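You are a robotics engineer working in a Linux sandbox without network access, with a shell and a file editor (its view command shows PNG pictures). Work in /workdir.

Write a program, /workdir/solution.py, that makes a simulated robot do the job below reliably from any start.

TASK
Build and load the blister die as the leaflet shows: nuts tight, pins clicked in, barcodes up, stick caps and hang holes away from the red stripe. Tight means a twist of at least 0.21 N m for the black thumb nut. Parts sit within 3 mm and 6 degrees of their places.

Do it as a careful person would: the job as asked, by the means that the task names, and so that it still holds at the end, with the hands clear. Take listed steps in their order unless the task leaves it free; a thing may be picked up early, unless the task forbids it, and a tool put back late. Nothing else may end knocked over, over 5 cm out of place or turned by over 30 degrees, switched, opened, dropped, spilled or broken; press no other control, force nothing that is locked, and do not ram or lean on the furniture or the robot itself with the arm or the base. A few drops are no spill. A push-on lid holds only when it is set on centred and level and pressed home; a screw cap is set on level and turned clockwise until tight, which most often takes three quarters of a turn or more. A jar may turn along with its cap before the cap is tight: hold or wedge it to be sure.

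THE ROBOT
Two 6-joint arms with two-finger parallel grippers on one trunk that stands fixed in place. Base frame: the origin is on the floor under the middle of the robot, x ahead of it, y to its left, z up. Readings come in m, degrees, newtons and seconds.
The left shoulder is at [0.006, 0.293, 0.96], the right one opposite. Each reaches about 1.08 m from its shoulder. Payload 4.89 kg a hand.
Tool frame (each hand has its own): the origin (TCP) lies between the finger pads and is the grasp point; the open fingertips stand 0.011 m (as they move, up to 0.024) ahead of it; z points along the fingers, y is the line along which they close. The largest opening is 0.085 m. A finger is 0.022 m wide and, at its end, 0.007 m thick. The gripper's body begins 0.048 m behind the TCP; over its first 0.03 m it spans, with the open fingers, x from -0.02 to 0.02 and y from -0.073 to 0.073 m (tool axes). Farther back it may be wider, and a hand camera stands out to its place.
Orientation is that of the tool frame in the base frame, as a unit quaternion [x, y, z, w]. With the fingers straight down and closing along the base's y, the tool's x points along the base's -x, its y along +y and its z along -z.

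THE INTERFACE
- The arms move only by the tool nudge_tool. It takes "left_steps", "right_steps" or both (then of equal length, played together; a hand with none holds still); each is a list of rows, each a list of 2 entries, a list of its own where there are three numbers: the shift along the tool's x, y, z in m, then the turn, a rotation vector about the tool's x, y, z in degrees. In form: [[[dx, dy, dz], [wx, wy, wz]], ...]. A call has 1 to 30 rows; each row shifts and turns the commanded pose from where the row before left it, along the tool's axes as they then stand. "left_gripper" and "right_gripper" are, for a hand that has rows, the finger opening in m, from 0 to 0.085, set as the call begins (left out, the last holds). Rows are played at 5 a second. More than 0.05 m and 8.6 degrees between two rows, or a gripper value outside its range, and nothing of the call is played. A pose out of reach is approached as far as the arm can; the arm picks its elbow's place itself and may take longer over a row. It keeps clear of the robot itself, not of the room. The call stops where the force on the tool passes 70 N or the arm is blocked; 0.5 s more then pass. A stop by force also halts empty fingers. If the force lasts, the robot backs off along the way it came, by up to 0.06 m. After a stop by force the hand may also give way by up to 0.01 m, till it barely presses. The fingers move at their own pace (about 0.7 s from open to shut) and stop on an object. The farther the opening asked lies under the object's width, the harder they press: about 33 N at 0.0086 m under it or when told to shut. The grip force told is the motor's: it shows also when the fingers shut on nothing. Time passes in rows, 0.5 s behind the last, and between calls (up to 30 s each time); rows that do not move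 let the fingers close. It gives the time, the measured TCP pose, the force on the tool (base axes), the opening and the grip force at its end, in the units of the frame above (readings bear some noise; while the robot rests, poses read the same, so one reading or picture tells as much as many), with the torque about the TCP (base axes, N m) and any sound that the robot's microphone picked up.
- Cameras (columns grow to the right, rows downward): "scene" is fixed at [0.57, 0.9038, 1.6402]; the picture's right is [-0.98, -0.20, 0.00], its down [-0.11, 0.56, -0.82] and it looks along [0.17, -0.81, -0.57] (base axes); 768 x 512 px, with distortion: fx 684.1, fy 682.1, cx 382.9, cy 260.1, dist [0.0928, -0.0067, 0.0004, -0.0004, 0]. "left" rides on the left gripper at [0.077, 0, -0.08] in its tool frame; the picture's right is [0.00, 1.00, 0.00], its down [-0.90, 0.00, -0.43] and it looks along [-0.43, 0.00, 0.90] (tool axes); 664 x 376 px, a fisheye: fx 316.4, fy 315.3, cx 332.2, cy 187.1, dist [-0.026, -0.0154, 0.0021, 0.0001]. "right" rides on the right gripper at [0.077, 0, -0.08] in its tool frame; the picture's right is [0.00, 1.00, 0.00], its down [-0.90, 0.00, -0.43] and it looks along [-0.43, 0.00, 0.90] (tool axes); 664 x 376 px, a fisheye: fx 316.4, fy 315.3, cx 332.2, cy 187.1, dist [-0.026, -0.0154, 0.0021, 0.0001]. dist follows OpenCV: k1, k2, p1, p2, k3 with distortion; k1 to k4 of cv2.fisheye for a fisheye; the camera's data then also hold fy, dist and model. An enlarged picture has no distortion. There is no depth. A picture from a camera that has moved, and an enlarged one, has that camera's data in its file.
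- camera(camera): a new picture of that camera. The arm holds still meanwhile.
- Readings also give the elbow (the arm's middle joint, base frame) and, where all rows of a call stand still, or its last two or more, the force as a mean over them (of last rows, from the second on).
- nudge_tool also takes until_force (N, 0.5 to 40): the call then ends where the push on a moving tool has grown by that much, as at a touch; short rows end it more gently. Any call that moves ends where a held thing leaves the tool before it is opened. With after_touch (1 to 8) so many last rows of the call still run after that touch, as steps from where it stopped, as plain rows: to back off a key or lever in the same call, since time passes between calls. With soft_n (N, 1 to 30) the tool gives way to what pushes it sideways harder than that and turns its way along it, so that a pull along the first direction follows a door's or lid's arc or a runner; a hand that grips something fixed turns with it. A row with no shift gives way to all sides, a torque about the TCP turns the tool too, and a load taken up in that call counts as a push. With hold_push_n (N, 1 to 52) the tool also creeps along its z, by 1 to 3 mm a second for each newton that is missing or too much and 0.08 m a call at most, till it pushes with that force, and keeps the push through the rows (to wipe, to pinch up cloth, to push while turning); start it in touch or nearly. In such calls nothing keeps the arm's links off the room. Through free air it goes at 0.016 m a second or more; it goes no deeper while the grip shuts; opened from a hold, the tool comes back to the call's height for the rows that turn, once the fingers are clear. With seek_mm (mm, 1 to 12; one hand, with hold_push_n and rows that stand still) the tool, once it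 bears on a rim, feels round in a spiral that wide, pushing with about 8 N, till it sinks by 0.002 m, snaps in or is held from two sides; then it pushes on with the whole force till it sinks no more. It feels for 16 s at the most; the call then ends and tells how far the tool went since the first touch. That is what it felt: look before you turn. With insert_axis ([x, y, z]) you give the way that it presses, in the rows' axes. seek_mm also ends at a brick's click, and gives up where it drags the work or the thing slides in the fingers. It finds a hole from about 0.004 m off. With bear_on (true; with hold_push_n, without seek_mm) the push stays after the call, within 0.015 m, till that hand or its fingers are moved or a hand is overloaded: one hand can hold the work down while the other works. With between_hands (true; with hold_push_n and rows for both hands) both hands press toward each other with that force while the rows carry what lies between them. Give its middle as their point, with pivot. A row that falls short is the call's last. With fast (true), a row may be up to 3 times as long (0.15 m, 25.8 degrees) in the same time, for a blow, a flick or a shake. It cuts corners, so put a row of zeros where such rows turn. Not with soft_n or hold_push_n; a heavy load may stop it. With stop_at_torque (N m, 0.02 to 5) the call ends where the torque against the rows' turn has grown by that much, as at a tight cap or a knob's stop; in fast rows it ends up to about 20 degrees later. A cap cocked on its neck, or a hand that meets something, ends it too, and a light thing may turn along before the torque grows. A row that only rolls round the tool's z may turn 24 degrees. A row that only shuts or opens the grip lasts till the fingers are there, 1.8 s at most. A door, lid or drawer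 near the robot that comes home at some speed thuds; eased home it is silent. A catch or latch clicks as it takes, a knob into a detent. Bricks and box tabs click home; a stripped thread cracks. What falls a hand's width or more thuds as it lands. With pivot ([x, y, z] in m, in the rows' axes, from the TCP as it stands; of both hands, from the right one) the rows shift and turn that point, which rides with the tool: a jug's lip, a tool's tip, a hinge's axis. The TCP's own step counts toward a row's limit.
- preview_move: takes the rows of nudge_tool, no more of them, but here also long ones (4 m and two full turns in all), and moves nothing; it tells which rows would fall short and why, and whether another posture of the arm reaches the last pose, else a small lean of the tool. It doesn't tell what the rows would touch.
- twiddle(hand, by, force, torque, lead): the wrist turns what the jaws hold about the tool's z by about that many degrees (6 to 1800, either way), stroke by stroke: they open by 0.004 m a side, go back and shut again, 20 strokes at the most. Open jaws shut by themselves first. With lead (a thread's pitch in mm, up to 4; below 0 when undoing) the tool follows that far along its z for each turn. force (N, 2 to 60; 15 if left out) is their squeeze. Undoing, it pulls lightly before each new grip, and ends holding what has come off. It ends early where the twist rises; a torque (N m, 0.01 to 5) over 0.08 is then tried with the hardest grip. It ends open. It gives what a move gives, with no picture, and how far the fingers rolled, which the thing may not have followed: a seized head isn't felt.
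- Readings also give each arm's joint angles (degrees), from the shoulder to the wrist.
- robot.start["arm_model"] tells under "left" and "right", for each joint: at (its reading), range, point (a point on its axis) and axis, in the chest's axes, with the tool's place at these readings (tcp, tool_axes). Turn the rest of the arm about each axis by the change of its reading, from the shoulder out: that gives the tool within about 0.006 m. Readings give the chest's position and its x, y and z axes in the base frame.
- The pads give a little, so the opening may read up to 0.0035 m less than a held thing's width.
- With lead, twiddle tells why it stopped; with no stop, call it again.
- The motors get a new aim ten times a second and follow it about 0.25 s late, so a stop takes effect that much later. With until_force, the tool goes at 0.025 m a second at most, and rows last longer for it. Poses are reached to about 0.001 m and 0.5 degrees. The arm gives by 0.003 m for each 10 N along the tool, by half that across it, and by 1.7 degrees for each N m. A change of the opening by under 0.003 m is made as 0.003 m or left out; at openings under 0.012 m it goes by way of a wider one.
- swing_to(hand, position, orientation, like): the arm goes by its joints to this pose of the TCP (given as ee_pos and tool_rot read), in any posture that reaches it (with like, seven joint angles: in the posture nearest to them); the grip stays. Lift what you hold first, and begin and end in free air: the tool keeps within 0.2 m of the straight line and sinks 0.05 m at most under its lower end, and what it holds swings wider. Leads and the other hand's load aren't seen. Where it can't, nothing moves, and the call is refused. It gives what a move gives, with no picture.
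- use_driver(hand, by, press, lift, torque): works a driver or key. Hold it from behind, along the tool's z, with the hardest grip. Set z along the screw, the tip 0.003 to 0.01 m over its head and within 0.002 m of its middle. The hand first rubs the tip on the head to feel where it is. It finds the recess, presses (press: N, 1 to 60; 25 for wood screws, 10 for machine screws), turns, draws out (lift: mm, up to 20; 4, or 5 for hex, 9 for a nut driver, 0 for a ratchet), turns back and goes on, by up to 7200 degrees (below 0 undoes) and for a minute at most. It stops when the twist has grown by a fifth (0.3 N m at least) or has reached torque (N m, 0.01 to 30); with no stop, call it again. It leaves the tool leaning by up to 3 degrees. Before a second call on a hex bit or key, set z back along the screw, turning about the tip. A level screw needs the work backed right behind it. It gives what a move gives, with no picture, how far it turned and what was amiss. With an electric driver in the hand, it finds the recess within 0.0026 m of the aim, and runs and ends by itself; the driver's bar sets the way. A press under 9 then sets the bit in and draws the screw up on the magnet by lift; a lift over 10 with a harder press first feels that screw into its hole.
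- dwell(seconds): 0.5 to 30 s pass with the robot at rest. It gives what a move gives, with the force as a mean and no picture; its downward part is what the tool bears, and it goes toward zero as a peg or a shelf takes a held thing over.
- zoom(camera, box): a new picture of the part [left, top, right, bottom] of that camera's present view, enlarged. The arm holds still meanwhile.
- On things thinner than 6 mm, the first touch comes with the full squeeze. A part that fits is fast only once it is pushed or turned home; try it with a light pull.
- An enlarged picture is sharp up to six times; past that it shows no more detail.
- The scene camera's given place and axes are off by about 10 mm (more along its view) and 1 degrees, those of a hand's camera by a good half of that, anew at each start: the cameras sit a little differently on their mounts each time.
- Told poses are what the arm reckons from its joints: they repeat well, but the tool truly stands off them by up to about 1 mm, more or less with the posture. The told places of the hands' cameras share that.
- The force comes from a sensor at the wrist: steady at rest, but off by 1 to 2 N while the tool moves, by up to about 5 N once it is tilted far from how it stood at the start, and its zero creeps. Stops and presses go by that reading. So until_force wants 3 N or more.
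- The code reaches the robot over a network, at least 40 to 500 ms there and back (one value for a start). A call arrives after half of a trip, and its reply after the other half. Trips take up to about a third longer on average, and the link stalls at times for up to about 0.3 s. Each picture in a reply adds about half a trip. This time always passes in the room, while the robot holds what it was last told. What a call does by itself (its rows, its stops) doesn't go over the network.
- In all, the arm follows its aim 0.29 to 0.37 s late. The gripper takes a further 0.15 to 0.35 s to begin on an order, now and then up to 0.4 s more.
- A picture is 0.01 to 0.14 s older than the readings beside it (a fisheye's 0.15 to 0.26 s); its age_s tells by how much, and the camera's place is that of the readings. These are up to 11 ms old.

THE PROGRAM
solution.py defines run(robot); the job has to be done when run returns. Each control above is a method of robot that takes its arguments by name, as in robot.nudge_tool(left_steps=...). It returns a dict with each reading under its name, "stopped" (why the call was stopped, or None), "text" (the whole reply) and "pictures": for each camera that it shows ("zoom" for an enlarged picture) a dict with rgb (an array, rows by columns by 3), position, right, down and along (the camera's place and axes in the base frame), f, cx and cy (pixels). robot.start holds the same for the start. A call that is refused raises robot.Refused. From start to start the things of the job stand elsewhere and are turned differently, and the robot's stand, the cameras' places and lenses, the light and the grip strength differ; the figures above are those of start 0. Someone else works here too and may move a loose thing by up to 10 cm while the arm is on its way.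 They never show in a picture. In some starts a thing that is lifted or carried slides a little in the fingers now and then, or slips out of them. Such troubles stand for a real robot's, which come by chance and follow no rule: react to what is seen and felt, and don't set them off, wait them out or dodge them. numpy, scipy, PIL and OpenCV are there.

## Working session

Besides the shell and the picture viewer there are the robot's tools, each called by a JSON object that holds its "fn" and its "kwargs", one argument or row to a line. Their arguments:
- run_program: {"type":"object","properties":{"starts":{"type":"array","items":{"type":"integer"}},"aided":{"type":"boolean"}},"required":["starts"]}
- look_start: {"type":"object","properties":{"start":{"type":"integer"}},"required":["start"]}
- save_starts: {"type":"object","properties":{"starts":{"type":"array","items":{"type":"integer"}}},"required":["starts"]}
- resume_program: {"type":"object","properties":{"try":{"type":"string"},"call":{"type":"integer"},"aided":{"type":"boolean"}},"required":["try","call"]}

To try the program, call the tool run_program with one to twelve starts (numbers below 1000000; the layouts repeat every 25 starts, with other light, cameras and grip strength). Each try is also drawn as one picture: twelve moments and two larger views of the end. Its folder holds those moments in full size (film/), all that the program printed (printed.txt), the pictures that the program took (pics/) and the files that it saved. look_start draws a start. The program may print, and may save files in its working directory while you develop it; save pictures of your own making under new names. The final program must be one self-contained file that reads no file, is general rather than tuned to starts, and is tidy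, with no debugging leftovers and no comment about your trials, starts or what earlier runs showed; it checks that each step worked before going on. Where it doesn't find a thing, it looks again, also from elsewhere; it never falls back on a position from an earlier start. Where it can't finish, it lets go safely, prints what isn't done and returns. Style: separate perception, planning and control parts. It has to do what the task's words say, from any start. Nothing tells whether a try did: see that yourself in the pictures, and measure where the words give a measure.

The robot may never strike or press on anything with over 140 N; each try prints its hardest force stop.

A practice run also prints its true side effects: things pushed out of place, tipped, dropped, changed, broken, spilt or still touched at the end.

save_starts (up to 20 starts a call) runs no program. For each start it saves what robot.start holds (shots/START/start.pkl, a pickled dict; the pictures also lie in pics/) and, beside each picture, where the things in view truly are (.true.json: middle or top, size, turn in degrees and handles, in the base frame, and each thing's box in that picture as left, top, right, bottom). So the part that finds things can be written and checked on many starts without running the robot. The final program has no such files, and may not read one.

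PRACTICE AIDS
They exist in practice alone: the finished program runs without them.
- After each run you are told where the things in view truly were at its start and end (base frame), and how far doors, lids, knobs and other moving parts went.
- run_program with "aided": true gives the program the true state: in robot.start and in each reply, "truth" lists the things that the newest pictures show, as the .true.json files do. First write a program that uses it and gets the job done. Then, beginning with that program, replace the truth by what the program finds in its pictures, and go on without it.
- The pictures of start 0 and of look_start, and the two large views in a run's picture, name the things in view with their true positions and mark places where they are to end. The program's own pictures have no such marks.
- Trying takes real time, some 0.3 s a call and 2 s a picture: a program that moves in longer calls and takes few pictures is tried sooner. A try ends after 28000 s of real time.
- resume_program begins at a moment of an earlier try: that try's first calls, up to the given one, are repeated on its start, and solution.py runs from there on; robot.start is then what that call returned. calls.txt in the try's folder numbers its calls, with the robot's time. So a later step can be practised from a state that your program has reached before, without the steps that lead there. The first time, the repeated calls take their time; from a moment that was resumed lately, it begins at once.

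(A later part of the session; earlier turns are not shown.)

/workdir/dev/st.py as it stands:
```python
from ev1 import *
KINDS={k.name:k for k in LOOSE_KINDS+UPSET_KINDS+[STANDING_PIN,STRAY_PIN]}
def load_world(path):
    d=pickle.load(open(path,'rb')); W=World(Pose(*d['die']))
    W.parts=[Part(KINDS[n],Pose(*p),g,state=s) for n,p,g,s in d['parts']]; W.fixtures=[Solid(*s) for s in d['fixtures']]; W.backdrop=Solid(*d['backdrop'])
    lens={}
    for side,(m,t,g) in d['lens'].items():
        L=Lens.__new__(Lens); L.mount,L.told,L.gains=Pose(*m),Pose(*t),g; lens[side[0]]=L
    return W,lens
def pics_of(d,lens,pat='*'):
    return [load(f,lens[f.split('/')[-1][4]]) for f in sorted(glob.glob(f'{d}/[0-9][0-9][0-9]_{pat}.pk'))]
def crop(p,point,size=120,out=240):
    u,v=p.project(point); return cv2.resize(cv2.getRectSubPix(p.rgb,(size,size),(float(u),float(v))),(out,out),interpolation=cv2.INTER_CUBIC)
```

{"fn": "run_program", "kwargs": {
  "starts": [200,201,202,203,204,206,207,209,212,220]
}}

```text
start 200: the program ran to its end; ended at 1584 s after 942 calls; force stops 0; side effects: none; picture: runs/032_start200/film.png
truly, at the start (base frame, m): nest board middle [0.942, 0.107, 0.765], turned -98.0 degrees; riser bar middle [0.671, 0.084, 0.752], turned -11.0 degrees; trial blister middle [0.755, -0.412, 0.755], turned -88.0 degrees; trial glue stick middle [0.688, -0.733, 0.752], turned 140.0 degrees; trial card middle [0.982, -0.338, 0.758], turned -78.0 degrees; riser bar middle [0.777, 0.094, 0.752], turned -168.0 degrees; trial blister middle [0.72, -0.588, 0.755], turned 18.0 degrees; trial glue stick middle [0.907, -0.65, 0.752], turned 134.0 degrees; trial card middle [0.918, -0.485, 0.758], turned -62.0 degrees; guide pin middle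 [0.676, -0.031, 0.746], turned 145.0 degrees; guide pin middle [0.787, -0.332, 0.746], turned 34.0 degrees; guide pin middle [0.647, -0.344, 0.746], turned 108.0 degrees; guide pin middle [0.754, -0.107, 0.746], turned -105.0 degrees; guide pin middle [0.729, -0.065, 0.746], turned 152.0 degrees; guide pin middle [0.994, -0.184, 0.746], turned 170.0 degrees; black thumb nut middle [0.797, -0.015, 0.748], turned 172.0 degrees
truly, at the end (base frame, m): nest board middle [0.862, -0.2, 0.781], turned -90.0 degrees; riser bar middle [0.855, -0.305, 0.764], turned -90.0 degrees; trial blister middle [0.855, -0.236, 0.772], turned -90.0 degrees; trial glue stick middle [0.856, -0.236, 0.772], turned -89.0 degrees; trial card middle [0.855, -0.165, 0.788], turned -90.0 degrees; riser bar middle [0.856, -0.096, 0.764], turned 90.0 degrees; trial blister middle [0.856, -0.165, 0.772], turned 90.0 degrees; trial glue stick middle [0.856, -0.165, 0.772], turned -90.0 degrees; trial card middle [0.855, -0.237, 0.788], turned -90.0 degrees; guide pin middle [0.937, -0.164, 0.792], turned -109.0 degrees; guide pin middle [0.811, -0.272, 0.792], turned 175.0 degrees; guide pin middle [0.901, -0.2, 0.793], turned 130.0 degrees; guide pin middle [0.937, -0.236, 0.792], turned -179.0 degrees; guide pin middle [0.811, -0.128, 0.792], turned 134.0 degrees; guide pin middle [0.811, -0.2, 0.792], turned 62.0 degrees; black thumb nut middle [0.855, -0.304, 0.794], turned 155.0 degrees
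Done: the die is built and loaded.

start 201: the program ran to its end; ended at 1592 s after 941 calls; force stops 0; side effects: none; picture: runs/032_start201/film.png
truly, at the start (base frame, m): nest board middle [0.91, 0.159, 0.765], turned -101.0 degrees; riser bar middle [0.663, 0.093, 0.752], turned -178.0 degrees; trial blister middle [0.732, -0.403, 0.755], turned -93.0 degrees; trial glue stick middle [0.739, -0.578, 0.752], turned -116.0 degrees; trial card middle [0.959, -0.365, 0.758], turned -87.0 degrees; riser bar middle [0.743, 0.169, 0.752], turned -13.0 degrees; trial blister middle [0.739, -0.496, 0.755], turned -92.0 degrees; trial glue stick middle [0.748, -0.68, 0.752], turned -30.0 degrees; trial card middle [0.913, -0.454, 0.758], turned -85.0 degrees; guide pin middle [0.724, 0.019, 0.746], turned 95.0 degrees; guide pin middle [0.767, -0.069, 0.746], turned -159.0 degrees; guide pin middle [0.807, -0.006, 0.746], turned -42.0 degrees; guide pin middle [0.755, -0.313, 0.746], turned 100.0 degrees; guide pin middle [0.7, -0.032, 0.746], turned -67.0 degrees; guide pin middle [0.867, -0.592, 0.746], turned 169.0 degrees; black thumb nut middle [0.757, -0.225, 0.748], turned -94.0 degrees
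truly, at the end (base frame, m): nest board middle [0.862, -0.2, 0.781], turned -90.0 degrees; riser bar middle [0.855, -0.304, 0.764], turned 90.0 degrees; trial blister middle [0.856, -0.235, 0.772], turned -90.0 degrees; trial glue stick middle [0.855, -0.234, 0.772], turned -91.0 degrees; trial card middle [0.855, -0.164, 0.788], turned -90.0 degrees; riser bar middle [0.855, -0.095, 0.764], turned -90.0 degrees; trial blister middle [0.855, -0.163, 0.772], turned -90.0 degrees; trial glue stick middle [0.854, -0.163, 0.772], turned -91.0 degrees; trial card middle [0.855, -0.235, 0.788], turned -90.0 degrees; guide pin middle [0.937, -0.235, 0.792], turned 58.0 degrees; guide pin middle [0.9, -0.199, 0.793], turned 108.0 degrees; guide pin middle [0.811, -0.2, 0.793], turned 138.0 degrees; guide pin middle [0.811, -0.271, 0.792], turned 48.0 degrees; guide pin middle [0.937, -0.164, 0.792], turned 143.0 degrees; guide pin middle [0.81, -0.128, 0.792], turned -176.0 degrees; black thumb nut middle [0.855, -0.304, 0.794], turned -87.0 degrees
Trying again: a standing guide pin has slipped out of the fingers
Done: the die is built and loaded.

start 202: the program ran to its end; ended at 2236 s after 1458 calls; force stops 0; side effects: wj die pin3 on the floor; picture: runs/032_start202/film.png
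truly, at the start (base frame, m): nest board middle [0.838, 0.086, 0.765], turned -97.0 degrees; riser bar middle [0.627, 0.047, 0.752], turned 23.0 degrees; trial blister middle [0.7, -0.458, 0.755], turned -92.0 degrees; trial glue stick middle [0.712, -0.603, 0.752], turned -86.0 degrees; trial card middle [0.891, -0.438, 0.758], turned -80.0 degrees; riser bar middle [0.7, 0.08, 0.752], turned 0.0 degrees; trial blister middle [0.736, -0.539, 0.755], turned -85.0 degrees; trial glue stick middle [0.795, -0.715, 0.752], turned -152.0 degrees; trial card middle [0.953, -0.59, 0.758], turned -80.0 degrees; guide pin middle [0.963, -0.122, 0.746], turned 76.0 degrees; guide pin middle [0.699, -0.033, 0.746], turned 75.0 degrees; guide pin middle [0.599, -0.103, 0.746], turned -130.0 degrees; guide pin middle [0.928, -0.268, 0.746], turned -27.0 degrees; guide pin middle [0.646, -0.387, 0.746], turned -50.0 degrees; guide pin middle [0.709, -0.168, 0.746], turned 155.0 degrees; black thumb nut middle [0.711, -0.105, 0.748], turned 45.0 degrees
truly, at the end (base frame, m): nest board middle [0.811, -0.25, 0.781], turned -90.0 degrees; riser bar middle [0.805, -0.146, 0.764], turned -90.0 degrees; trial blister middle [0.7, -0.458, 0.755], turned -92.0 degrees; trial glue stick middle [0.712, -0.603, 0.752], turned -86.0 degrees; trial card middle [0.891, -0.438, 0.758], turned -80.0 degrees; riser bar middle [0.805, -0.354, 0.764], turned -90.0 degrees; trial blister middle [0.736, -0.539, 0.755], turned -85.0 degrees; trial glue stick middle [0.795, -0.715, 0.752], turned -152.0 degrees; trial card middle [0.953, -0.59, 0.758], turned -80.0 degrees; guide pin middle [0.85, -0.25, 0.793], turned 130.0 degrees; guide pin middle [0.887, -0.214, 0.792], turned 128.0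 degrees; guide pin middle [0.148, -0.662, 0.006], turned -67.0 degrees; guide pin middle [0.761, -0.249, 0.792], turned 108.0 degrees; guide pin middle [0.761, -0.321, 0.792], turned -27.0 degrees; guide pin middle [0.887, -0.286, 0.792], turned 180.0 degrees; black thumb nut middle [0.805, -0.146, 0.794], turned 90.0 degrees
Trying again: a guide pin has slipped out of the fingers
Giving up: a guide pin is not to be found
Not done: guide pin 6 of 6, blister 1 of 2, blister 2 of 2, glue stick 1 of 2, glue stick 2 of 2, card 1 of 2,

start 203: the program ran to its end; ended at 1514 s after 955 calls; force stops 0; side effects: none; picture: runs/032_start203/film.png
truly, at the start (base frame, m): nest board middle [0.901, 0.131, 0.765], turned -91.0 degrees; riser bar middle [0.691, 0.172, 0.752], turned 7.0 degrees; trial blister middle [0.766, -0.411, 0.755], turned -74.0 degrees; trial glue stick middle [0.649, -0.388, 0.752], turned 167.0 degrees; trial card middle [0.934, -0.402, 0.758], turned -95.0 degrees; riser bar middle [0.755, 0.044, 0.752], turned -8.0 degrees; trial blister middle [0.903, -0.714, 0.755], turned 119.0 degrees; trial glue stick middle [0.725, -0.598, 0.752], turned -174.0 degrees; trial card middle [0.845, -0.541, 0.758], turned -73.0 degrees; guide pin middle [0.643, -0.018, 0.746], turned -84.0 degrees; guide pin middle [0.761, -0.082, 0.746], turned 177.0 degrees; guide pin middle [0.96, -0.31, 0.746], turned -56.0 degrees; guide pin middle [0.687, 0.06, 0.746], turned -126.0 degrees; guide pin middle [0.919, -0.061, 0.746], turned 131.0 degrees; guide pin middle [0.755, -0.216, 0.746], turned 141.0 degrees; black thumb nut middle [0.805, -0.064, 0.748], turned -174.0 degrees
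truly, at the end (base frame, m): nest board middle [0.862, -0.2, 0.781], turned -90.0 degrees; riser bar middle [0.856, -0.096, 0.764], turned -90.0 degrees; trial blister middle [0.856, -0.236, 0.772], turned -90.0 degrees; trial glue stick middle [0.856, -0.165, 0.772], turned -90.0 degrees; trial card middle [0.855, -0.236, 0.788], turned -90.0 degrees; riser bar middle [0.856, -0.304, 0.764], turned -90.0 degrees; trial blister middle [0.856, -0.165, 0.772], turned 90.0 degrees; trial glue stick middle [0.856, -0.236, 0.772], turned -91.0 degrees; trial card middle [0.856, -0.165, 0.788], turned -90.0 degrees; guide pin middle [0.811, -0.272, 0.792], turned 103.0 degrees; guide pin middle [0.901, -0.2, 0.792], turned 176.0 degrees; guide pin middle [0.811, -0.2, 0.792], turned 107.0 degrees; guide pin middle [0.937, -0.165, 0.792], turned 146.0 degrees; guide pin middle [0.938, -0.236, 0.792], turned 41.0 degrees; guide pin middle [0.811, -0.129, 0.792], turned 165.0 degrees; black thumb nut middle [0.855, -0.096, 0.794], turned -70.0 degrees
Done: the die is built and loaded.

start 204: the program ran to its end; ended at 1495 s after 852 calls; force stops 0; side effects: none; picture: runs/032_start204/film.png
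truly, at the start (base frame, m): nest board middle [0.869, 0.079, 0.765], turned -90.0 degrees; riser bar middle [0.645, 0.086, 0.752], turned -169.0 degrees; trial blister middle [0.669, -0.423, 0.755], turned 84.0 degrees; trial glue stick middle [0.895, -0.734, 0.752], turned 158.0 degrees; trial card middle [0.896, -0.498, 0.758], turned -93.0 degrees; riser bar middle [0.721, 0.136, 0.752], turned 4.0 degrees; trial blister middle [0.704, -0.557, 0.755], turned -90.0 degrees; trial glue stick middle [0.744, -0.764, 0.752], turned -162.0 degrees; trial card middle [0.879, -0.625, 0.758], turned -80.0 degrees; guide pin middle [0.583, -0.152, 0.746], turned -41.0 degrees; guide pin middle [0.652, -0.039, 0.746], turned 33.0 degrees; guide pin middle [0.777, -0.46, 0.746], turned -71.0 degrees; guide pin middle [0.733, -0.048, 0.746], turned 76.0 degrees; guide pin middle [0.849, -0.405, 0.746], turned 4.0 degrees; guide pin middle [0.99, -0.238, 0.746], turned -70.0 degrees; black thumb nut middle [0.707, -0.143, 0.748], turned 59.0 degrees
truly, at the end (base frame, m): nest board middle [0.811, -0.249, 0.781], turned -90.0 degrees; riser bar middle [0.804, -0.145, 0.764], turned 90.0 degrees; trial blister middle [0.805, -0.285, 0.772], turned 90.0 degrees; trial glue stick middle [0.806, -0.215, 0.772], turned -90.0 degrees; trial card middle [0.805, -0.285, 0.788], turned -90.0 degrees; riser bar middle [0.805, -0.354, 0.764], turned -90.0 degrees; trial blister middle [0.806, -0.214, 0.772], turned -90.0 degrees; trial glue stick middle [0.806, -0.285, 0.772], turned -90.0 degrees; trial card middle [0.804, -0.214, 0.788], turned -90.0 degrees; guide pin middle [0.76, -0.177, 0.792], turned 136.0 degrees; guide pin middle [0.76, -0.249, 0.792], turned 104.0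 degrees; guide pin middle [0.85, -0.249, 0.792], turned 136.0 degrees; guide pin middle [0.887, -0.214, 0.792], turned 153.0 degrees; guide pin middle [0.759, -0.321, 0.792], turned 162.0 degrees; guide pin middle [0.887, -0.285, 0.792], turned 139.0 degrees; black thumb nut middle [0.805, -0.354, 0.794], turned 68.0 degrees
Trying again: the right arm was stopped in row 2 (right hand): the held thing left the tool; the commanded pose is now the m
Done: the die is built and loaded.

start 206: the program ran to its end; ended at 1285 s after 940 calls; force stops 0; side effects: none; picture: runs/032_start206/film.png
truly, at the start (base frame, m): nest board middle [0.866, 0.151, 0.765], turned -93.0 degrees; riser bar middle [0.624, 0.113, 0.752], turned -168.0 degrees; trial blister middle [0.739, -0.382, 0.755], turned -95.0 degrees; trial glue stick middle [0.779, -0.714, 0.752], turned -83.0 degrees; trial card middle [0.935, -0.427, 0.758], turned -92.0 degrees; riser bar middle [0.697, 0.14, 0.752], turned -5.0 degrees; trial blister middle [0.695, -0.513, 0.755], turned 145.0 degrees; trial glue stick middle [0.847, -0.649, 0.752], turned 100.0 degrees; trial card middle [0.93, -0.552, 0.758], turned -112.0 degrees; guide pin middle [0.595, -0.258, 0.746], turned -30.0 degrees; guide pin middle [0.711, -0.099, 0.746], turned 106.0 degrees; guide pin middle [0.712, -0.271, 0.746], turned -115.0 degrees; guide pin middle [0.714, -0.003, 0.746], turned 129.0 degrees; guide pin middle [0.614, -0.347, 0.746], turned -15.0 degrees; guide pin middle [0.838, -0.365, 0.746], turned 153.0 degrees; black thumb nut middle [0.808, -0.029, 0.748], turned -79.0 degrees
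truly, at the end (base frame, m): nest board middle [0.812, -0.199, 0.781], turned -90.0 degrees; riser bar middle [0.806, -0.096, 0.764], turned 90.0 degrees; trial blister middle [0.805, -0.236, 0.772], turned -90.0 degrees; trial glue stick middle [0.805, -0.235, 0.772], turned -90.0 degrees; trial card middle [0.806, -0.164, 0.788], turned -90.0 degrees; riser bar middle [0.806, -0.304, 0.764], turned -90.0 degrees; trial blister middle [0.806, -0.163, 0.772], turned 90.0 degrees; trial glue stick middle [0.806, -0.162, 0.772], turned -90.0 degrees; trial card middle [0.805, -0.235, 0.788], turned -90.0 degrees; guide pin middle [0.888, -0.235, 0.792], turned -125.0 degrees; guide pin middle [0.888, -0.164, 0.793], turned 39.0 degrees; guide pin middle [0.76, -0.128, 0.792], turned 148.0 degrees; guide pin middle [0.851, -0.199, 0.792], turned 91.0 degrees; guide pin middle [0.76, -0.271, 0.792], turned 166.0 degrees; guide pin middle [0.761, -0.199, 0.792], turned 141.0 degrees; black thumb nut middle [0.805, -0.096, 0.794], turned -106.0 degrees
Done: the die is built and loaded.

start 207: the program ran to its end; ended at 1576 s after 884 calls; force stops 0; side effects: none; picture: runs/032_start207/film.png
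truly, at the start (base frame, m): nest board middle [0.871, 0.089, 0.765], turned -93.0 degrees; riser bar middle [0.648, 0.097, 0.752], turned 9.0 degrees; trial blister middle [0.683, -0.448, 0.755], turned 83.0 degrees; trial glue stick middle [0.738, -0.59, 0.752], turned -6.0 degrees; trial card middle [0.851, -0.474, 0.758], turned -73.0 degrees; riser bar middle [0.72, 0.094, 0.752], turned -4.0 degrees; trial blister middle [0.936, -0.69, 0.755], turned -85.0 degrees; trial glue stick middle [0.766, -0.786, 0.752], turned -81.0 degrees; trial card middle [0.855, -0.578, 0.758], turned -98.0 degrees; guide pin middle [0.742, -0.045, 0.746], turned 85.0 degrees; guide pin middle [0.602, -0.215, 0.746], turned 83.0 degrees; guide pin middle [0.925, -0.287, 0.746], turned 171.0 degrees; guide pin middle [0.911, -0.128, 0.746], turned 60.0 degrees; guide pin middle [0.655, -0.543, 0.746], turned -77.0 degrees; guide pin middle [0.71, -0.359, 0.746], turned 59.0 degrees; black thumb nut middle [0.661, -0.062, 0.748], turned 29.0 degrees
truly, at the end (base frame, m): nest board middle [0.811, -0.251, 0.781], turned -90.0 degrees; riser bar middle [0.805, -0.147, 0.764], turned -90.0 degrees; trial blister middle [0.805, -0.287, 0.772], turned 90.0 degrees; trial glue stick middle [0.806, -0.215, 0.772], turned -90.0 degrees; trial card middle [0.804, -0.215, 0.788], turned -90.0 degrees; riser bar middle [0.805, -0.354, 0.764], turned -90.0 degrees; trial blister middle [0.806, -0.215, 0.772], turned -90.0 degrees; trial glue stick middle [0.806, -0.286, 0.772], turned -90.0 degrees; trial card middle [0.806, -0.286, 0.788], turned -90.0 degrees; guide pin middle [0.887, -0.215, 0.792], turned 168.0 degrees; guide pin middle [0.76, -0.179, 0.792], turned -5.0 degrees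; guide pin middle [0.76, -0.322, 0.792], turned 17.0 degrees; guide pin middle [0.887, -0.287, 0.793], turned 157.0 degrees; guide pin middle [0.76, -0.251, 0.792], turned 62.0 degrees; guide pin middle [0.85, -0.251, 0.792], turned 136.0 degrees; black thumb nut middle [0.805, -0.146, 0.794], turned 25.0 degrees
Trying again: the right arm fell short of its aim
Done: the die is built and loaded.

start 209: the program ran to its end; ended at 1348 s after 980 calls; force stops 0; side effects: none; picture: runs/032_start209/film.png
truly, at the start (base frame, m): nest board middle [0.943, 0.153, 0.765], turned -108.0 degrees; riser bar middle [0.639, 0.145, 0.752], turned 176.0 degrees; trial blister middle [0.981, -0.611, 0.755], turned -84.0 degrees; trial glue stick middle [0.764, -0.585, 0.752], turned 169.0 degrees; trial card middle [0.91, -0.377, 0.758], turned -108.0 degrees; riser bar middle [0.745, 0.027, 0.752], turned -2.0 degrees; trial blister middle [0.702, -0.396, 0.755], turned 49.0 degrees; trial glue stick middle [0.759, -0.723, 0.752], turned -22.0 degrees; trial card middle [0.93, -0.511, 0.758], turned -106.0 degrees; guide pin middle [0.652, 0.027, 0.746], turned 24.0 degrees; guide pin middle [0.798, -0.47, 0.746], turned -100.0 degrees; guide pin middle [0.967, -0.284, 0.746], turned -17.0 degrees; guide pin middle [0.631, -0.204, 0.746], turned -163.0 degrees; guide pin middle [0.762, -0.313, 0.746], turned -143.0 degrees; guide pin middle [0.705, -0.538, 0.746], turned 83.0 degrees; black thumb nut middle [0.662, -0.05, 0.748], turned 151.0 degrees
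truly, at the end (base frame, m): nest board middle [0.861, -0.2, 0.781], turned -90.0 degrees; riser bar middle [0.856, -0.304, 0.764], turned 90.0 degrees; trial blister middle [0.855, -0.165, 0.772], turned -91.0 degrees; trial glue stick middle [0.855, -0.236, 0.772], turned -90.0 degrees; trial card middle [0.855, -0.164, 0.788], turned -90.0 degrees; riser bar middle [0.855, -0.096, 0.764], turned -90.0 degrees; trial blister middle [0.855, -0.236, 0.772], turned 90.0 degrees; trial glue stick middle [0.856, -0.164, 0.772], turned -90.0 degrees; trial card middle [0.855, -0.237, 0.788], turned -90.0 degrees; guide pin middle [0.936, -0.236, 0.792], turned -165.0 degrees; guide pin middle [0.81, -0.2, 0.792], turned 174.0 degrees; guide pin middle [0.81, -0.272, 0.792], turned 75.0 degrees; guide pin middle [0.937, -0.165, 0.792], turned 137.0 degrees; guide pin middle [0.9, -0.2, 0.792], turned 152.0 degrees; guide pin middle [0.81, -0.128, 0.792], turned 137.0 degrees; black thumb nut middle [0.855, -0.096, 0.794], turned 146.0 degrees
Trying again: the fingers didn't shut on a blister as they should
Done: the die is built and loaded.

start 212: the program ran to its end; ended at 2408 s after 1464 calls; force stops 0; side effects: none; picture: runs/032_start212/film.png
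truly, at the start (base frame, m): nest board middle [0.851, 0.06, 0.765], turned -90.0 degrees; riser bar middle [0.663, 0.142, 0.752], turned 144.0 degrees; trial blister middle [0.854, -0.737, 0.755], turned -115.0 degrees; trial glue stick middle [0.703, -0.735, 0.752], turned -21.0 degrees; trial card middle [0.787, -0.493, 0.758], turned -99.0 degrees; riser bar middle [0.668, -0.035, 0.752], turned 32.0 degrees; trial blister middle [0.637, -0.536, 0.755], turned -172.0 degrees; trial glue stick middle [0.672, -0.401, 0.752], turned -77.0 degrees; trial card middle [0.847, -0.596, 0.758], turned -95.0 degrees; guide pin middle [0.583, -0.014, 0.746], turned 72.0 degrees; guide pin middle [0.748, -0.108, 0.746], turned 64.0 degrees; guide pin middle [0.845, -0.4, 0.746], turned 79.0 degrees; guide pin middle [0.939, -0.381, 0.746], turned 175.0 degrees; guide pin middle [0.96, -0.239, 0.746], turned -36.0 degrees; guide pin middle [0.695, -0.247, 0.746], turned 75.0 degrees; black thumb nut middle [0.705, -0.173, 0.748], turned 40.0 degrees
truly, at the end (base frame, m): nest board middle [0.812, -0.25, 0.781], turned -90.0 degrees; riser bar middle [0.805, -0.354, 0.764], turned 90.0 degrees; trial blister middle [0.854, -0.737, 0.755], turned -115.0 degrees; trial glue stick middle [0.703, -0.735, 0.752], turned -21.0 degrees; trial card middle [0.787, -0.493, 0.758], turned -99.0 degrees; riser bar middle [0.806, -0.146, 0.764], turned 90.0 degrees; trial blister middle [0.637, -0.536, 0.755], turned -172.0 degrees; trial glue stick middle [0.672, -0.401, 0.752], turned -77.0 degrees; trial card middle [0.847, -0.596, 0.758], turned -95.0 degrees; guide pin middle [0.648, -0.23, 0.758], turned 87.0 degrees; guide pin middle [0.648, -0.266, 0.758], turned 156.0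 degrees; guide pin middle [0.648, -0.195, 0.758], turned -170.0 degrees; guide pin middle [0.649, -0.302, 0.758], turned -143.0 degrees; guide pin middle [0.664, -0.05, 0.754], turned -40.0 degrees; guide pin middle [0.651, -0.339, 0.758], turned 31.0 degrees; black thumb nut middle [0.805, -0.354, 0.794], turned 17.0 degrees
Trying again: a standing guide pin doesn't sit where it should
Trying again: something lies where a stray guide pin is to be laid down
Giving up: no guide pin could be taken
Trying again: the right arm fell short of its aim
Not done: guide pin 1 of 6, guide pin 2 of 6, guide pin 3 of 6, guide pin 4 of 6, guide pin 5 of 6, guide pin

start 220: the program ran to its end; ended at 1557 s after 903 calls; force stops 0; side effects: none; picture: runs/032_start220/film.png
truly, at the start (base frame, m): nest board middle [0.846, 0.103, 0.765], turned -75.0 degrees; riser bar middle [0.649, 0.038, 0.752], turned -178.0 degrees; trial blister middle [0.681, -0.419, 0.755], turned -80.0 degrees; trial glue stick middle [0.863, -0.711, 0.752], turned 172.0 degrees; trial card middle [0.888, -0.481, 0.758], turned -68.0 degrees; riser bar middle [0.694, 0.095, 0.752], turned 2.0 degrees; trial blister middle [0.704, -0.595, 0.755], turned 71.0 degrees; trial glue stick middle [0.75, -0.705, 0.752], turned -41.0 degrees; trial card middle [0.894, -0.584, 0.758], turned -90.0 degrees; guide pin middle [0.778, -0.075, 0.746], turned 119.0 degrees; guide pin middle [0.858, -0.11, 0.746], turned 57.0 degrees; guide pin middle [0.918, -0.211, 0.746], turned 92.0 degrees; guide pin middle [0.761, -0.418, 0.746], turned -145.0 degrees; guide pin middle [0.598, -0.186, 0.746], turned 5.0 degrees; guide pin middle [0.91, -0.121, 0.746], turned 61.0 degrees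; black thumb nut middle [0.674, -0.087, 0.748], turned 127.0 degrees
truly, at the end (base frame, m): nest board middle [0.811, -0.25, 0.781], turned -90.0 degrees; riser bar middle [0.805, -0.355, 0.764], turned 90.0 degrees; trial blister middle [0.806, -0.215, 0.772], turned -90.0 degrees; trial glue stick middle [0.804, -0.287, 0.772], turned -90.0 degrees; trial card middle [0.806, -0.215, 0.788], turned -90.0 degrees; riser bar middle [0.805, -0.147, 0.764], turned -90.0 degrees; trial blister middle [0.805, -0.287, 0.772], turned 90.0 degrees; trial glue stick middle [0.806, -0.215, 0.772], turned -90.0 degrees; trial card middle [0.805, -0.287, 0.788], turned -90.0 degrees; guide pin middle [0.761, -0.179, 0.792], turned -150.0 degrees; guide pin middle [0.887, -0.215, 0.792], turned 139.0 degrees; guide pin middle [0.76, -0.25, 0.792], turned 63.0 degrees; guide pin middle [0.76, -0.322, 0.792], turned -55.0 degrees; guide pin middle [0.85, -0.251, 0.792], turned 128.0 degrees; guide pin middle [0.887, -0.286, 0.792], turned 52.0 degrees; black thumb nut middle [0.805, -0.354, 0.794], turned 97.0 degrees
Done: the die is built and loaded.
```

```bash
cd /workdir/runs; grep -n -B14 -A30 "has slipped" 032_start202/log.txt | cut -c1-170 | head -70
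```

```text
1-survey [ 0.8055 -0.249   0.752 ] {}
2-= g True 100.0 pic 25
3-  seen 26 guide pin [ 0.2 -1.   0. ] 1.3 (0.97 1.00)
4-  seen 27 guide pin [-0.6 -0.1  0. ] 0.1 (0.97 1.00)
5-take guide pin right t=140.3 pic=27 at [-202.  153.   -6.] yaw -129 lean 20 w 11.8 cost 0.2+0.2 
6-  feel t=143.1 d=[-0.1  0.7  0.9] r=[-0.1 -0.  -0.1] w=17.2 g=0.0 F=[0.4 0.9 0.7]
7-  shut w=12.0 g=39.5
8-    [147.6] w=0.0 g=28.9 ['stopped in row 4 (right hand): the held thing left the tool; the commanded pose is now the']
9-    [149.3] w=0.0 g=28.8 ['heard: thud, thud']
10:Trying again: a guide pin has slipped out of the fingers
11-recover right [-213.  141.   74.] load False
12-  forget guide pin held [-202.  153.   54.] pic 27
13-  scan guide pin False pic 30 170.7
14-  seen 31 guide pin [-1.1 -0.8  0. ] 0.4 (0.99 1.00)
15-  seen 32 guide pin [-0.  0.  0.] -0.0 (0.98 1.00)
16-take guide pin right t=186.8 pic=32 at [-164. -132.   -6.] yaw -50 lean 20 w 11.8 cost 0.2+0.8 
17-  feel t=189.9 d=[-0.3  0.3  0.6] r=[-0.   0.4 -0.1] w=17.9 g=0.0 F=[ 0.5 -0.5  2. ]
18-  shut w=12.0 g=40.0
19-  feel t=206.8 d=[-0.4  0.6  0.5] r=[ 0.1 -0.1  0.2] w=12.0 g=39.6 F=[ 1.6 -1.8  2.9]
20-  seen 33 standing guide pin [ 1.3 -0.8  0. ] 0.0 (0.94 0.43)
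21-= rack_pins True 211.2 pic 33
22-  seen 34 guide pin [0.6 0.3 0. ] 0.3 (0.96 1.00)
23-  seen 35 guide pin [0.  0.4 0. ] 0.2 (0.99 1.00)
24-take guide pin right t=227.8 pic=35 at [-94.  87.  -6.] yaw -116 lean 0 w 26.6 cost 4.9+0.4 
25-  feel t=230.4 d=[0.5 0.1 0.6] r=[ 0.1 -0.1 -0.1] w=32.4 g=0.1 F=[-0.5  0.1  1.1]
26-  shut w=26.8 g=40.2
27-lay down at [-200.  200.   -6.]
28-  feel t=244.8 d=[ 0.1 -0.7 -0.5] r=[-0.2 -0.2  0. ] w=26.8 g=39.5 F=[ 0.1 -0.2  0.1]
29-  seen 36 guide pin [-0.2 -0.6  0. ] -0.0 (0.99 1.00)
30-  seen 37 guide pin [-0.5 -0.3  0. ] 0.2 (0.97 1.00)
31-take guide pin right t=259.8 pic=37 at [-201.  201.   -6.] yaw -90 lean 20 w 11.8 cost 0.2+0.4 
32-  feel t=262.7 d=[-0.8 -0.5  0.6] r=[-0.   0.   0.4] w=17.9 g=0.2 F=[0.1 0.4 1.1]
33-  shut w=11.6 g=39.9
34-  feel t=278.0 d=[ 0.3 -0.5  0. ] r=[-0.2  0.  -0. ] w=11.6 g=39.8 F=[-1.6  1.  -1. ]
35-  seen 38 standing guide pin [-0.8  1.1  0. ] 0.0 (0.88 0.46)
36-= rack_pins True 282.5 pic 38
37-  seen 39 guide pin [-0.3  0.7  0. ] -0.3 (0.99 1.00)
38-  seen 40 guide pin [-0.3  0.2  0. ] -0.0 (1.00 1.00)
39-take guide pin right t=298.9 pic=40 at [-109.  212.   -6.] yaw 76 lean 20 w 11.8 cost 0.2+0.7 
40-  feel t=301.8 d=[-0.7 -0.   0.5] r=[-0.   0.1 -0.2] w=17.5 g=0.1 F=[-0.3 -0.2  1. ]
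```

```bash
cd /workdir/runs; grep -n -B14 -A110 "doesn't sit where" 032_start212/log.txt | cut -c1-150 | head -150
```

```text
56-  feel t=410.9 d=[ 0.1 -0.2  5. ] r=[ 0.1 -0.4 -0.2] w=11.5 g=42.6 F=[1.3 0.9 1.2]
57-  feel t=418.9 d=[-0.  -0.1  5.2] r=[ 0.1 -0.4 -0.2] w=11.5 g=42.9 F=[1.6 0.8 1.6]
58-  feel t=426.9 d=[ 0.5 -0.6  5.2] r=[ 0.1 -0.3 -0.3] w=11.5 g=42.9 F=[1.5 1.1 1.2]
59-  feel t=434.9 d=[-1.2 -0.7  3.9] r=[0.3 0.2 0.2] w=11.5 g=43.1 F=[1.1 0.8 0.7]
60-  feel t=442.9 d=[-1.  -0.2  0.1] r=[ 0.1 -0.2  0.2] w=11.5 g=43.0 F=[ 1.2 -0.1  1.1]
61-  seen 44 standing guide pin [-3.1  2.2  0. ] 0.0 (0.96 0.68)
62-  seen 45 standing guide pin [-3.6  2.6  0. ] 0.0 (0.97 1.00)
63-  seen 46 standing guide pin [-3.7  2.4  0. ] 0.0 (0.97 1.00)
64-  seen 47 standing guide pin [-3.4  2.5  0. ] 0.0 (0.97 1.00)
65-  seen 48 standing guide pin [-3.7  2.7  0. ] 0.0 (1.00 1.00)
66-  forget standing guide pin loose [-156.   54.    0.] pic 48
67-  examine [-154.   56.   -8.] pic 49
68-  pin_at [-159.   57.    4.] [ 0.01 -0.01 -1.  ] stray guide pin
69-  scan standing guide pin True pic 53 493.6
70:Trying again: a standing guide pin doesn't sit where it should
71-recover right [-128.   57.  131.]  False
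72-  seen 55 stray guide pin [ 1.8 -0.2 -0. ] -1.0 (0.97 0.92)
73-  seen 56 stray guide pin [-0.2  0.2  0. ] 0.6 (0.89 0.90)
74-  seen 57 stray guide pin [-0.2  0.3  0. ] -0.9 (0.88 0.85)
75-take stray guide pin left t=521.7 pic=57 at [-159.   57.   13.] yaw -94 lean 0 w 9.3 cost 3.0+1.5 
76-  feel t=524.2 d=[ 0.6  0.4 -0.7] r=[ 0.4 -0.1 -0.3] w=14.4 g=0.1 F=[-0.1  0.   1.1]
77-  shut w=12.0 g=42.9
78-lay down at [-175.  175.   -6.]
79-  feel t=539.3 d=[ 0.8 -0.4  6.4] r=[-0.3  0.3 -0.2] w=12.0 g=43.0 F=[-0.1 -0.3  1.7]
80-  seen 58 guide pin [9.9 0.3 0. ] 179.8 (0.65 1.00)
81-  seen 59 guide pin [ 3.1 -1.2  0. ] 175.0 (0.34 1.00)
82-  forget guide pin loose [-175.  165.   -6.] pic 59
83-  examine [-171.  165.   -8.] pic 60
84-  pin_at [-174.  166.   -0.] [-0.01 -0.03 -1.  ] stray guide pin
85-  scan guide pin True pic 64 586.4
86-  take: plan anew 586.4 64
87-  seen 65 stray guide pin [0.8 0.1 0. ] -1.4 (0.97 1.00)
88-  seen 66 stray guide pin [-2.  -0.3  0. ] -0.5 (1.00 1.00)
89-  seen 67 stray guide pin [0.  0.1 0. ] -0.4 (0.95 1.00)
90-take stray guide pin right t=600.4 pic=67 at [-174.  166.   10.] yaw -159 lean 0 w 11.8 cost 1.0+0.0 
91-  feel t=603.0 d=[-0.   0.2  0.2] r=[0.2 0.2 0.1] w=17.6 g=0.0 F=[0.8 0.  0.1]
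92-  shut w=12.0 g=43.3
93-lay down at [-175.  175.   -6.]
94-  feel t=618.6 d=[-0.2 -0.4  5.5] r=[-0.1  0.1  0.2] w=12.0 g=42.7 F=[1.  0.  1.3]
95-  seen 68 guide pin [ 9.2 -0.2  0. ] -177.7 (0.71 1.00)
96-  seen 69 guide pin [-11.6   0.2   0. ] -4.5 (0.42 1.00)
97-  forget guide pin loose [-175.  166.   -6.] pic 69
98-  examine [-172.  166.   -8.] pic 70
99-  pin_at [-175.  167.    0.] [ 0.01 -0.02 -1.  ] stray guide pin
100-  scan guide pin True pic 74 658.8
101-  take: plan anew 658.8 74
102-  seen 75 stray guide pin [0.1 0.  0. ] -1.5 (0.92 1.00)
103-  seen 76 stray guide pin [0.2 0.2 0. ] 0.6 (0.92 1.00)
104-  seen 77 stray guide pin [-0.9 -0.1  0. ] -0.3 (0.88 1.00)
105-take stray guide pin left t=678.9 pic=77 at [-175.  167.    9.] yaw -116 lean 0 w 11.8 cost 1.0+0.4 
106-  feel t=681.5 d=[-0.4  0.1 -0.2] r=[-0.1 -0.1 -0.1] w=17.6 g=0.1 F=[0.4 0.7 1.4]
107-  shut w=12.0 g=43.0
108-lay down at [-175.  175.   -6.]
109-  feel t=695.8 d=[0.3 0.  4.8] r=[-0.4 -0.2  0.3] w=12.0 g=42.8 F=[-0.3  0.1  1.4]
110-  seen 78 guide pin [9.7 0.5 0. ] -179.4 (0.68 1.00)
111-  seen 79 guide pin [ 2.3 -0.8  0. ] 175.0 (0.30 1.00)
112-  forget guide pin loose [-175.  165.   -6.] pic 79
113-  examine [-171.  165.   -8.] pic 80
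114-  pin_at [-175.  166.    0.] [ 0.   -0.03 -1.  ] stray guide pin
115-  scan guide pin True pic 84 742.3
116-  take: plan anew 742.3 84
117-  seen 85 stray guide pin [0.2 0.4 0. ] -1.7 (0.92 1.00)
118-  seen 86 stray guide pin [-1.1  0.5  0. ] 0.3 (0.95 1.00)
119-  seen 87 stray guide pin [ 0.6 -0.6  0. ] -0.6 (0.88 1.00)
120-take stray guide pin left t=764.3 pic=87 at [-174.  166.    9.] yaw -135 lean 0 w 11.8 cost 1.0+0.5 
121-  feel t=766.9 d=[0.  0.3 0.5] r=[ 0.  -0.3  0. ] w=17.3 g=0.1 F=[0.  0.3 0.4]
122-  shut w=11.5 g=43.0
123-lay down at [-175.  175.   -6.]
124-  feel t=781.9 d=[0.1 0.5 5.9] r=[ 0.4  0.2 -0.2] w=11.5 g=42.4 F=[0.3 0.3 1.2]
125-  seen 88 guide pin [ 8.6 -0.1  0. ] -178.3 (0.68 1.00)
126-  seen 89 guide pin [ 1.5 -0.6  0. ] -179.2 (0.30 1.00)
127-  forget guide pin loose [-175.  166.   -6.] pic 89
128-  examine [-172.  167.   -8.] pic 90
129-  pin_at [-175.  167.    0.] [ 0.   -0.02 -1.  ] stray guide pin
130-  scan guide pin True pic 94 828.2
131-  take: plan anew 828.2 94
132-  seen 95 stray guide pin [-0.2  0.3  0. ] -1.4 (0.95 1.00)
133-  seen 96 stray guide pin [-0.1  0.3 -0. ] 0.6 (0.92 1.00)
134-  seen 97 stray guide pin [ 0.3 -0.2  0. ] -0.6 (0.90 1.00)
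135-take stray guide pin left t=850.1 pic=97 at [-175.  167.    9.] yaw -138 lean 0 w 11.8 cost 1.0+0.5 
136-  feel t=852.6 d=[0.5 0.2 0.5] r=[-0.   0.3  0.1] w=17.9 g=0.0 F=[0.2 0.5 0.4]
137-  shut w=12.0 g=42.5
138-lay down at [-175.  175.   -6.]
139-  feel t=867.6 d=[-0.3 -0.3  4.9] r=[0.1 0.1 0.3] w=12.0 g=42.9 F=[ 0.2 -0.1  1. ]
140-  seen 98 guide pin [9.7 0.4 0. ] -179.3 (0.71 1.00)
141-  seen 99 guide pin [-7.4 -1.2  0. ] 2.9 (0.21 1.00)
142-  forget guide pin loose [-175.  165.   -6.] pic 99
143-  examine [-171.  165.   -8.] pic 100
144-  pin_at [-174.  166.    4.] [0.01 0.   1.  ] stray guide pin
145-  scan guide pin True pic 104 914.1
146-  take: plan anew 914.1 104
147-  seen 105 stray guide pin [0.1 0.3 0. ] -0.2 (1.00 1.00)
148-  seen 106 stray guide pin [ 0.3 -0.1  0. ] 0.1 (1.00 1.00)
149-take stray guide pin right t=925.7 pic=106 at [-174.  166.   -4.] yaw 18 lean 0 w 11.8 cost 1.0+0.1 
150-  feel t=928.2 d=[ 0.2  0.4 -0.2] r=[-0.   0.5 -0. ] w=17.6 g=0.2 F=[ 0.8 -0.6  0.4]
151-  shut w=11.5 g=43.5
152-lay down at [-175.  175.   -6.]
153-  feel t=943.8 d=[0.2 0.3 9.2] r=[ 0.2 -0.6 -0.4] w=11.5 g=42.8 F=[ 1.4 -0.3  0.4]
154-Trying again: something lies where a stray guide pin is to be laid down
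155-recover right [-172.  180.   21.] load True
156-lay down at [-183.  165.    5.]
157-  feel t=958.6 d=[ 0.8 -0.6 -0.1] r=[ 0.2 -0.2  0.1] w=11.5 g=42.8 F=[ 0.7 -0.9  0.4]
158-  seen 108 stray guide pin [ 2.9 -0.4  0. ] -1.5 (0.45 1.00)
159-  forget stray guide pin loose [-183.  165.    5.] pic 108
160-  examine [-169.  166.   -8.] pic 109
161-  pin_at [-173.  166.    0.] [ 0.02 -0.   -1.  ] stray guide pin
162-  scan stray guide pin True pic 113 1004.1
163-  take: plan anew 1004.1 113
164-  seen 114 stray guide pin [-0.5 -0.2 -0. ] -0.6 (1.00 1.00)
165-  seen 115 stray guide pin [ 1.6 -0.2  0. ] -0.9 (0.87 1.00)
166-  seen 116 stray guide pin [-0.9  0.   0. ] 1.4 (0.92 1.00)
167-  seen 117 stray guide pin [-0.3  0.1  0. ] -0.6 (0.97 1.00)
168-  seen 118 stray guide pin [ 0.6  0.4 -0. ] -1.4 (0.89 1.00)
169-  take: plan anew 1028.1 118
170-  seen 119 stray guide pin [-2.3  0.3 -0. ] 2.2 (0.97 1.00)
171-  seen 120 stray guide pin [ 1.5 -0.8  0. ] -0.7 (1.00 1.00)
172-  seen 121 stray guide pin [0.5 0.2 0. ] -0.5 (0.89 1.00)
173-  seen 122 stray guide pin [-0.7  0.2  0. ] -0.4 (0.88 1.00)
174-take stray guide pin left t=1047.1 pic=122 at [-173.  166.    9.] yaw -69 lean 0 w 11.8 cost 1.0+0.2 
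175-  feel t=1049.6 d=[-0.2 -0.1  0.1] r=[ 0.  -0.2 -0.1] w=17.9 g=0.0 F=[0.  0.6 0. ]
176-  shut w=11.5 g=42.4
177-lay down at [-175.  175.   -6.]
178-  feel t=1064.3 d=[-0.7 -0.4  5.1] r=[-0.2  0.3  0. ] w=11.5 g=42.6 F=[0.7 0.1 0.8]
179-  seen 123 guide pin [ 9.3 -1.4  0. ] -177.9 (0.68 1.00)
180-  seen 124 guide pin [ 2.8 -1.2  0. ] 172.0 (0.37 1.00)
```

```bash
cd /workdir/runs; sed -n 44,62p 032_start212/log.txt | cut -c1-150; cd /workdir/dev; cat show.py; python3 show.py 032_start212 4 0.5 042 043 044 045 046 047 060 061 062 063 100 101
```

```text
take guide pin right t=340.6 pic=41 at [150.  14.  -6.] yaw -36 lean 10 w 11.8 cost 1.5+0.9 
  feel t=343.2 d=[0.3 0.5 2.2] r=[-0.3  0.1  0. ] w=17.3 g=0.0 F=[-0.3  0.   2.8]
  shut w=12.0 g=42.1
lay down at [-175.  175.   -6.]
  feel t=360.6 d=[-1.1  0.4  0.3] r=[-0.1  0.2  0.1] w=12.0 g=42.6 F=[ 0.4 -0.3  0.8]
  seen 42 guide pin [1.2 1.7 0. ] -0.4 (0.99 1.00)
  seen 43 guide pin [-0.2 -0.1  0. ] 0.1 (1.00 1.00)
take guide pin right t=374.9 pic=43 at [-175.  173.   -6.] yaw -150 lean 16 w 11.8 cost 0.0+0.1 
  feel t=377.7 d=[ 0.1 -0.1  1.8] r=[0.3 0.  0.2] w=17.3 g=0.0 F=[0.2 0.7 0.4]
  shut w=11.5 g=42.9
  feel t=395.0 d=[-0.5 -0.9  5.4] r=[ 0.2 -0.1  0.1] w=11.5 g=43.0 F=[1.6 1.4 2.4]
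  feel t=403.0 d=[-0.1  0.4  5.1] r=[-0.   0.1  0.1] w=11.5 g=43.1 F=[1.2 1.2 2.5]
  feel t=410.9 d=[ 0.1 -0.2  5. ] r=[ 0.1 -0.4 -0.2] w=11.5 g=42.6 F=[1.3 0.9 1.2]
  feel t=418.9 d=[-0.  -0.1  5.2] r=[ 0.1 -0.4 -0.2] w=11.5 g=42.9 F=[1.6 0.8 1.6]
  feel t=426.9 d=[ 0.5 -0.6  5.2] r=[ 0.1 -0.3 -0.3] w=11.5 g=42.9 F=[1.5 1.1 1.2]
  feel t=434.9 d=[-1.2 -0.7  3.9] r=[0.3 0.2 0.2] w=11.5 g=43.1 F=[1.1 0.8 0.7]
  feel t=442.9 d=[-1.  -0.2  0.1] r=[ 0.1 -0.2  0.2] w=11.5 g=43.0 F=[ 1.2 -0.1  1.1]
  seen 44 standing guide pin [-3.1  2.2  0. ] 0.0 (0.96 0.68)
  seen 45 standing guide pin [-3.6  2.6  0. ] 0.0 (0.97 1.00)
from st import *
import sys
# usage: show.py rundir cols scale pattern...
d='/workdir/runs/'+sys.argv[1]; ims=[]
for pat in sys.argv[4:]:
    for f in sorted(glob.glob(f'{d}/{pat}*.pk')):
        p=load(f); im=p.rgb.copy()
        if 'kind' in p.extra:
            k={**KINDS,'base plate':DIE}[p.extra['kind']]; im=draw(p,Pose(*p.extra['pose']),k.outline)
        im=cv2.resize(im,(664,664)); cv2.putText(im,f.split('/')[-1][:-3],(5,25),0,0.8,(255,255,255),2); ims.append(im)
sheet('a.png',ims,int(sys.argv[2]),float(sys.argv[3]))
```

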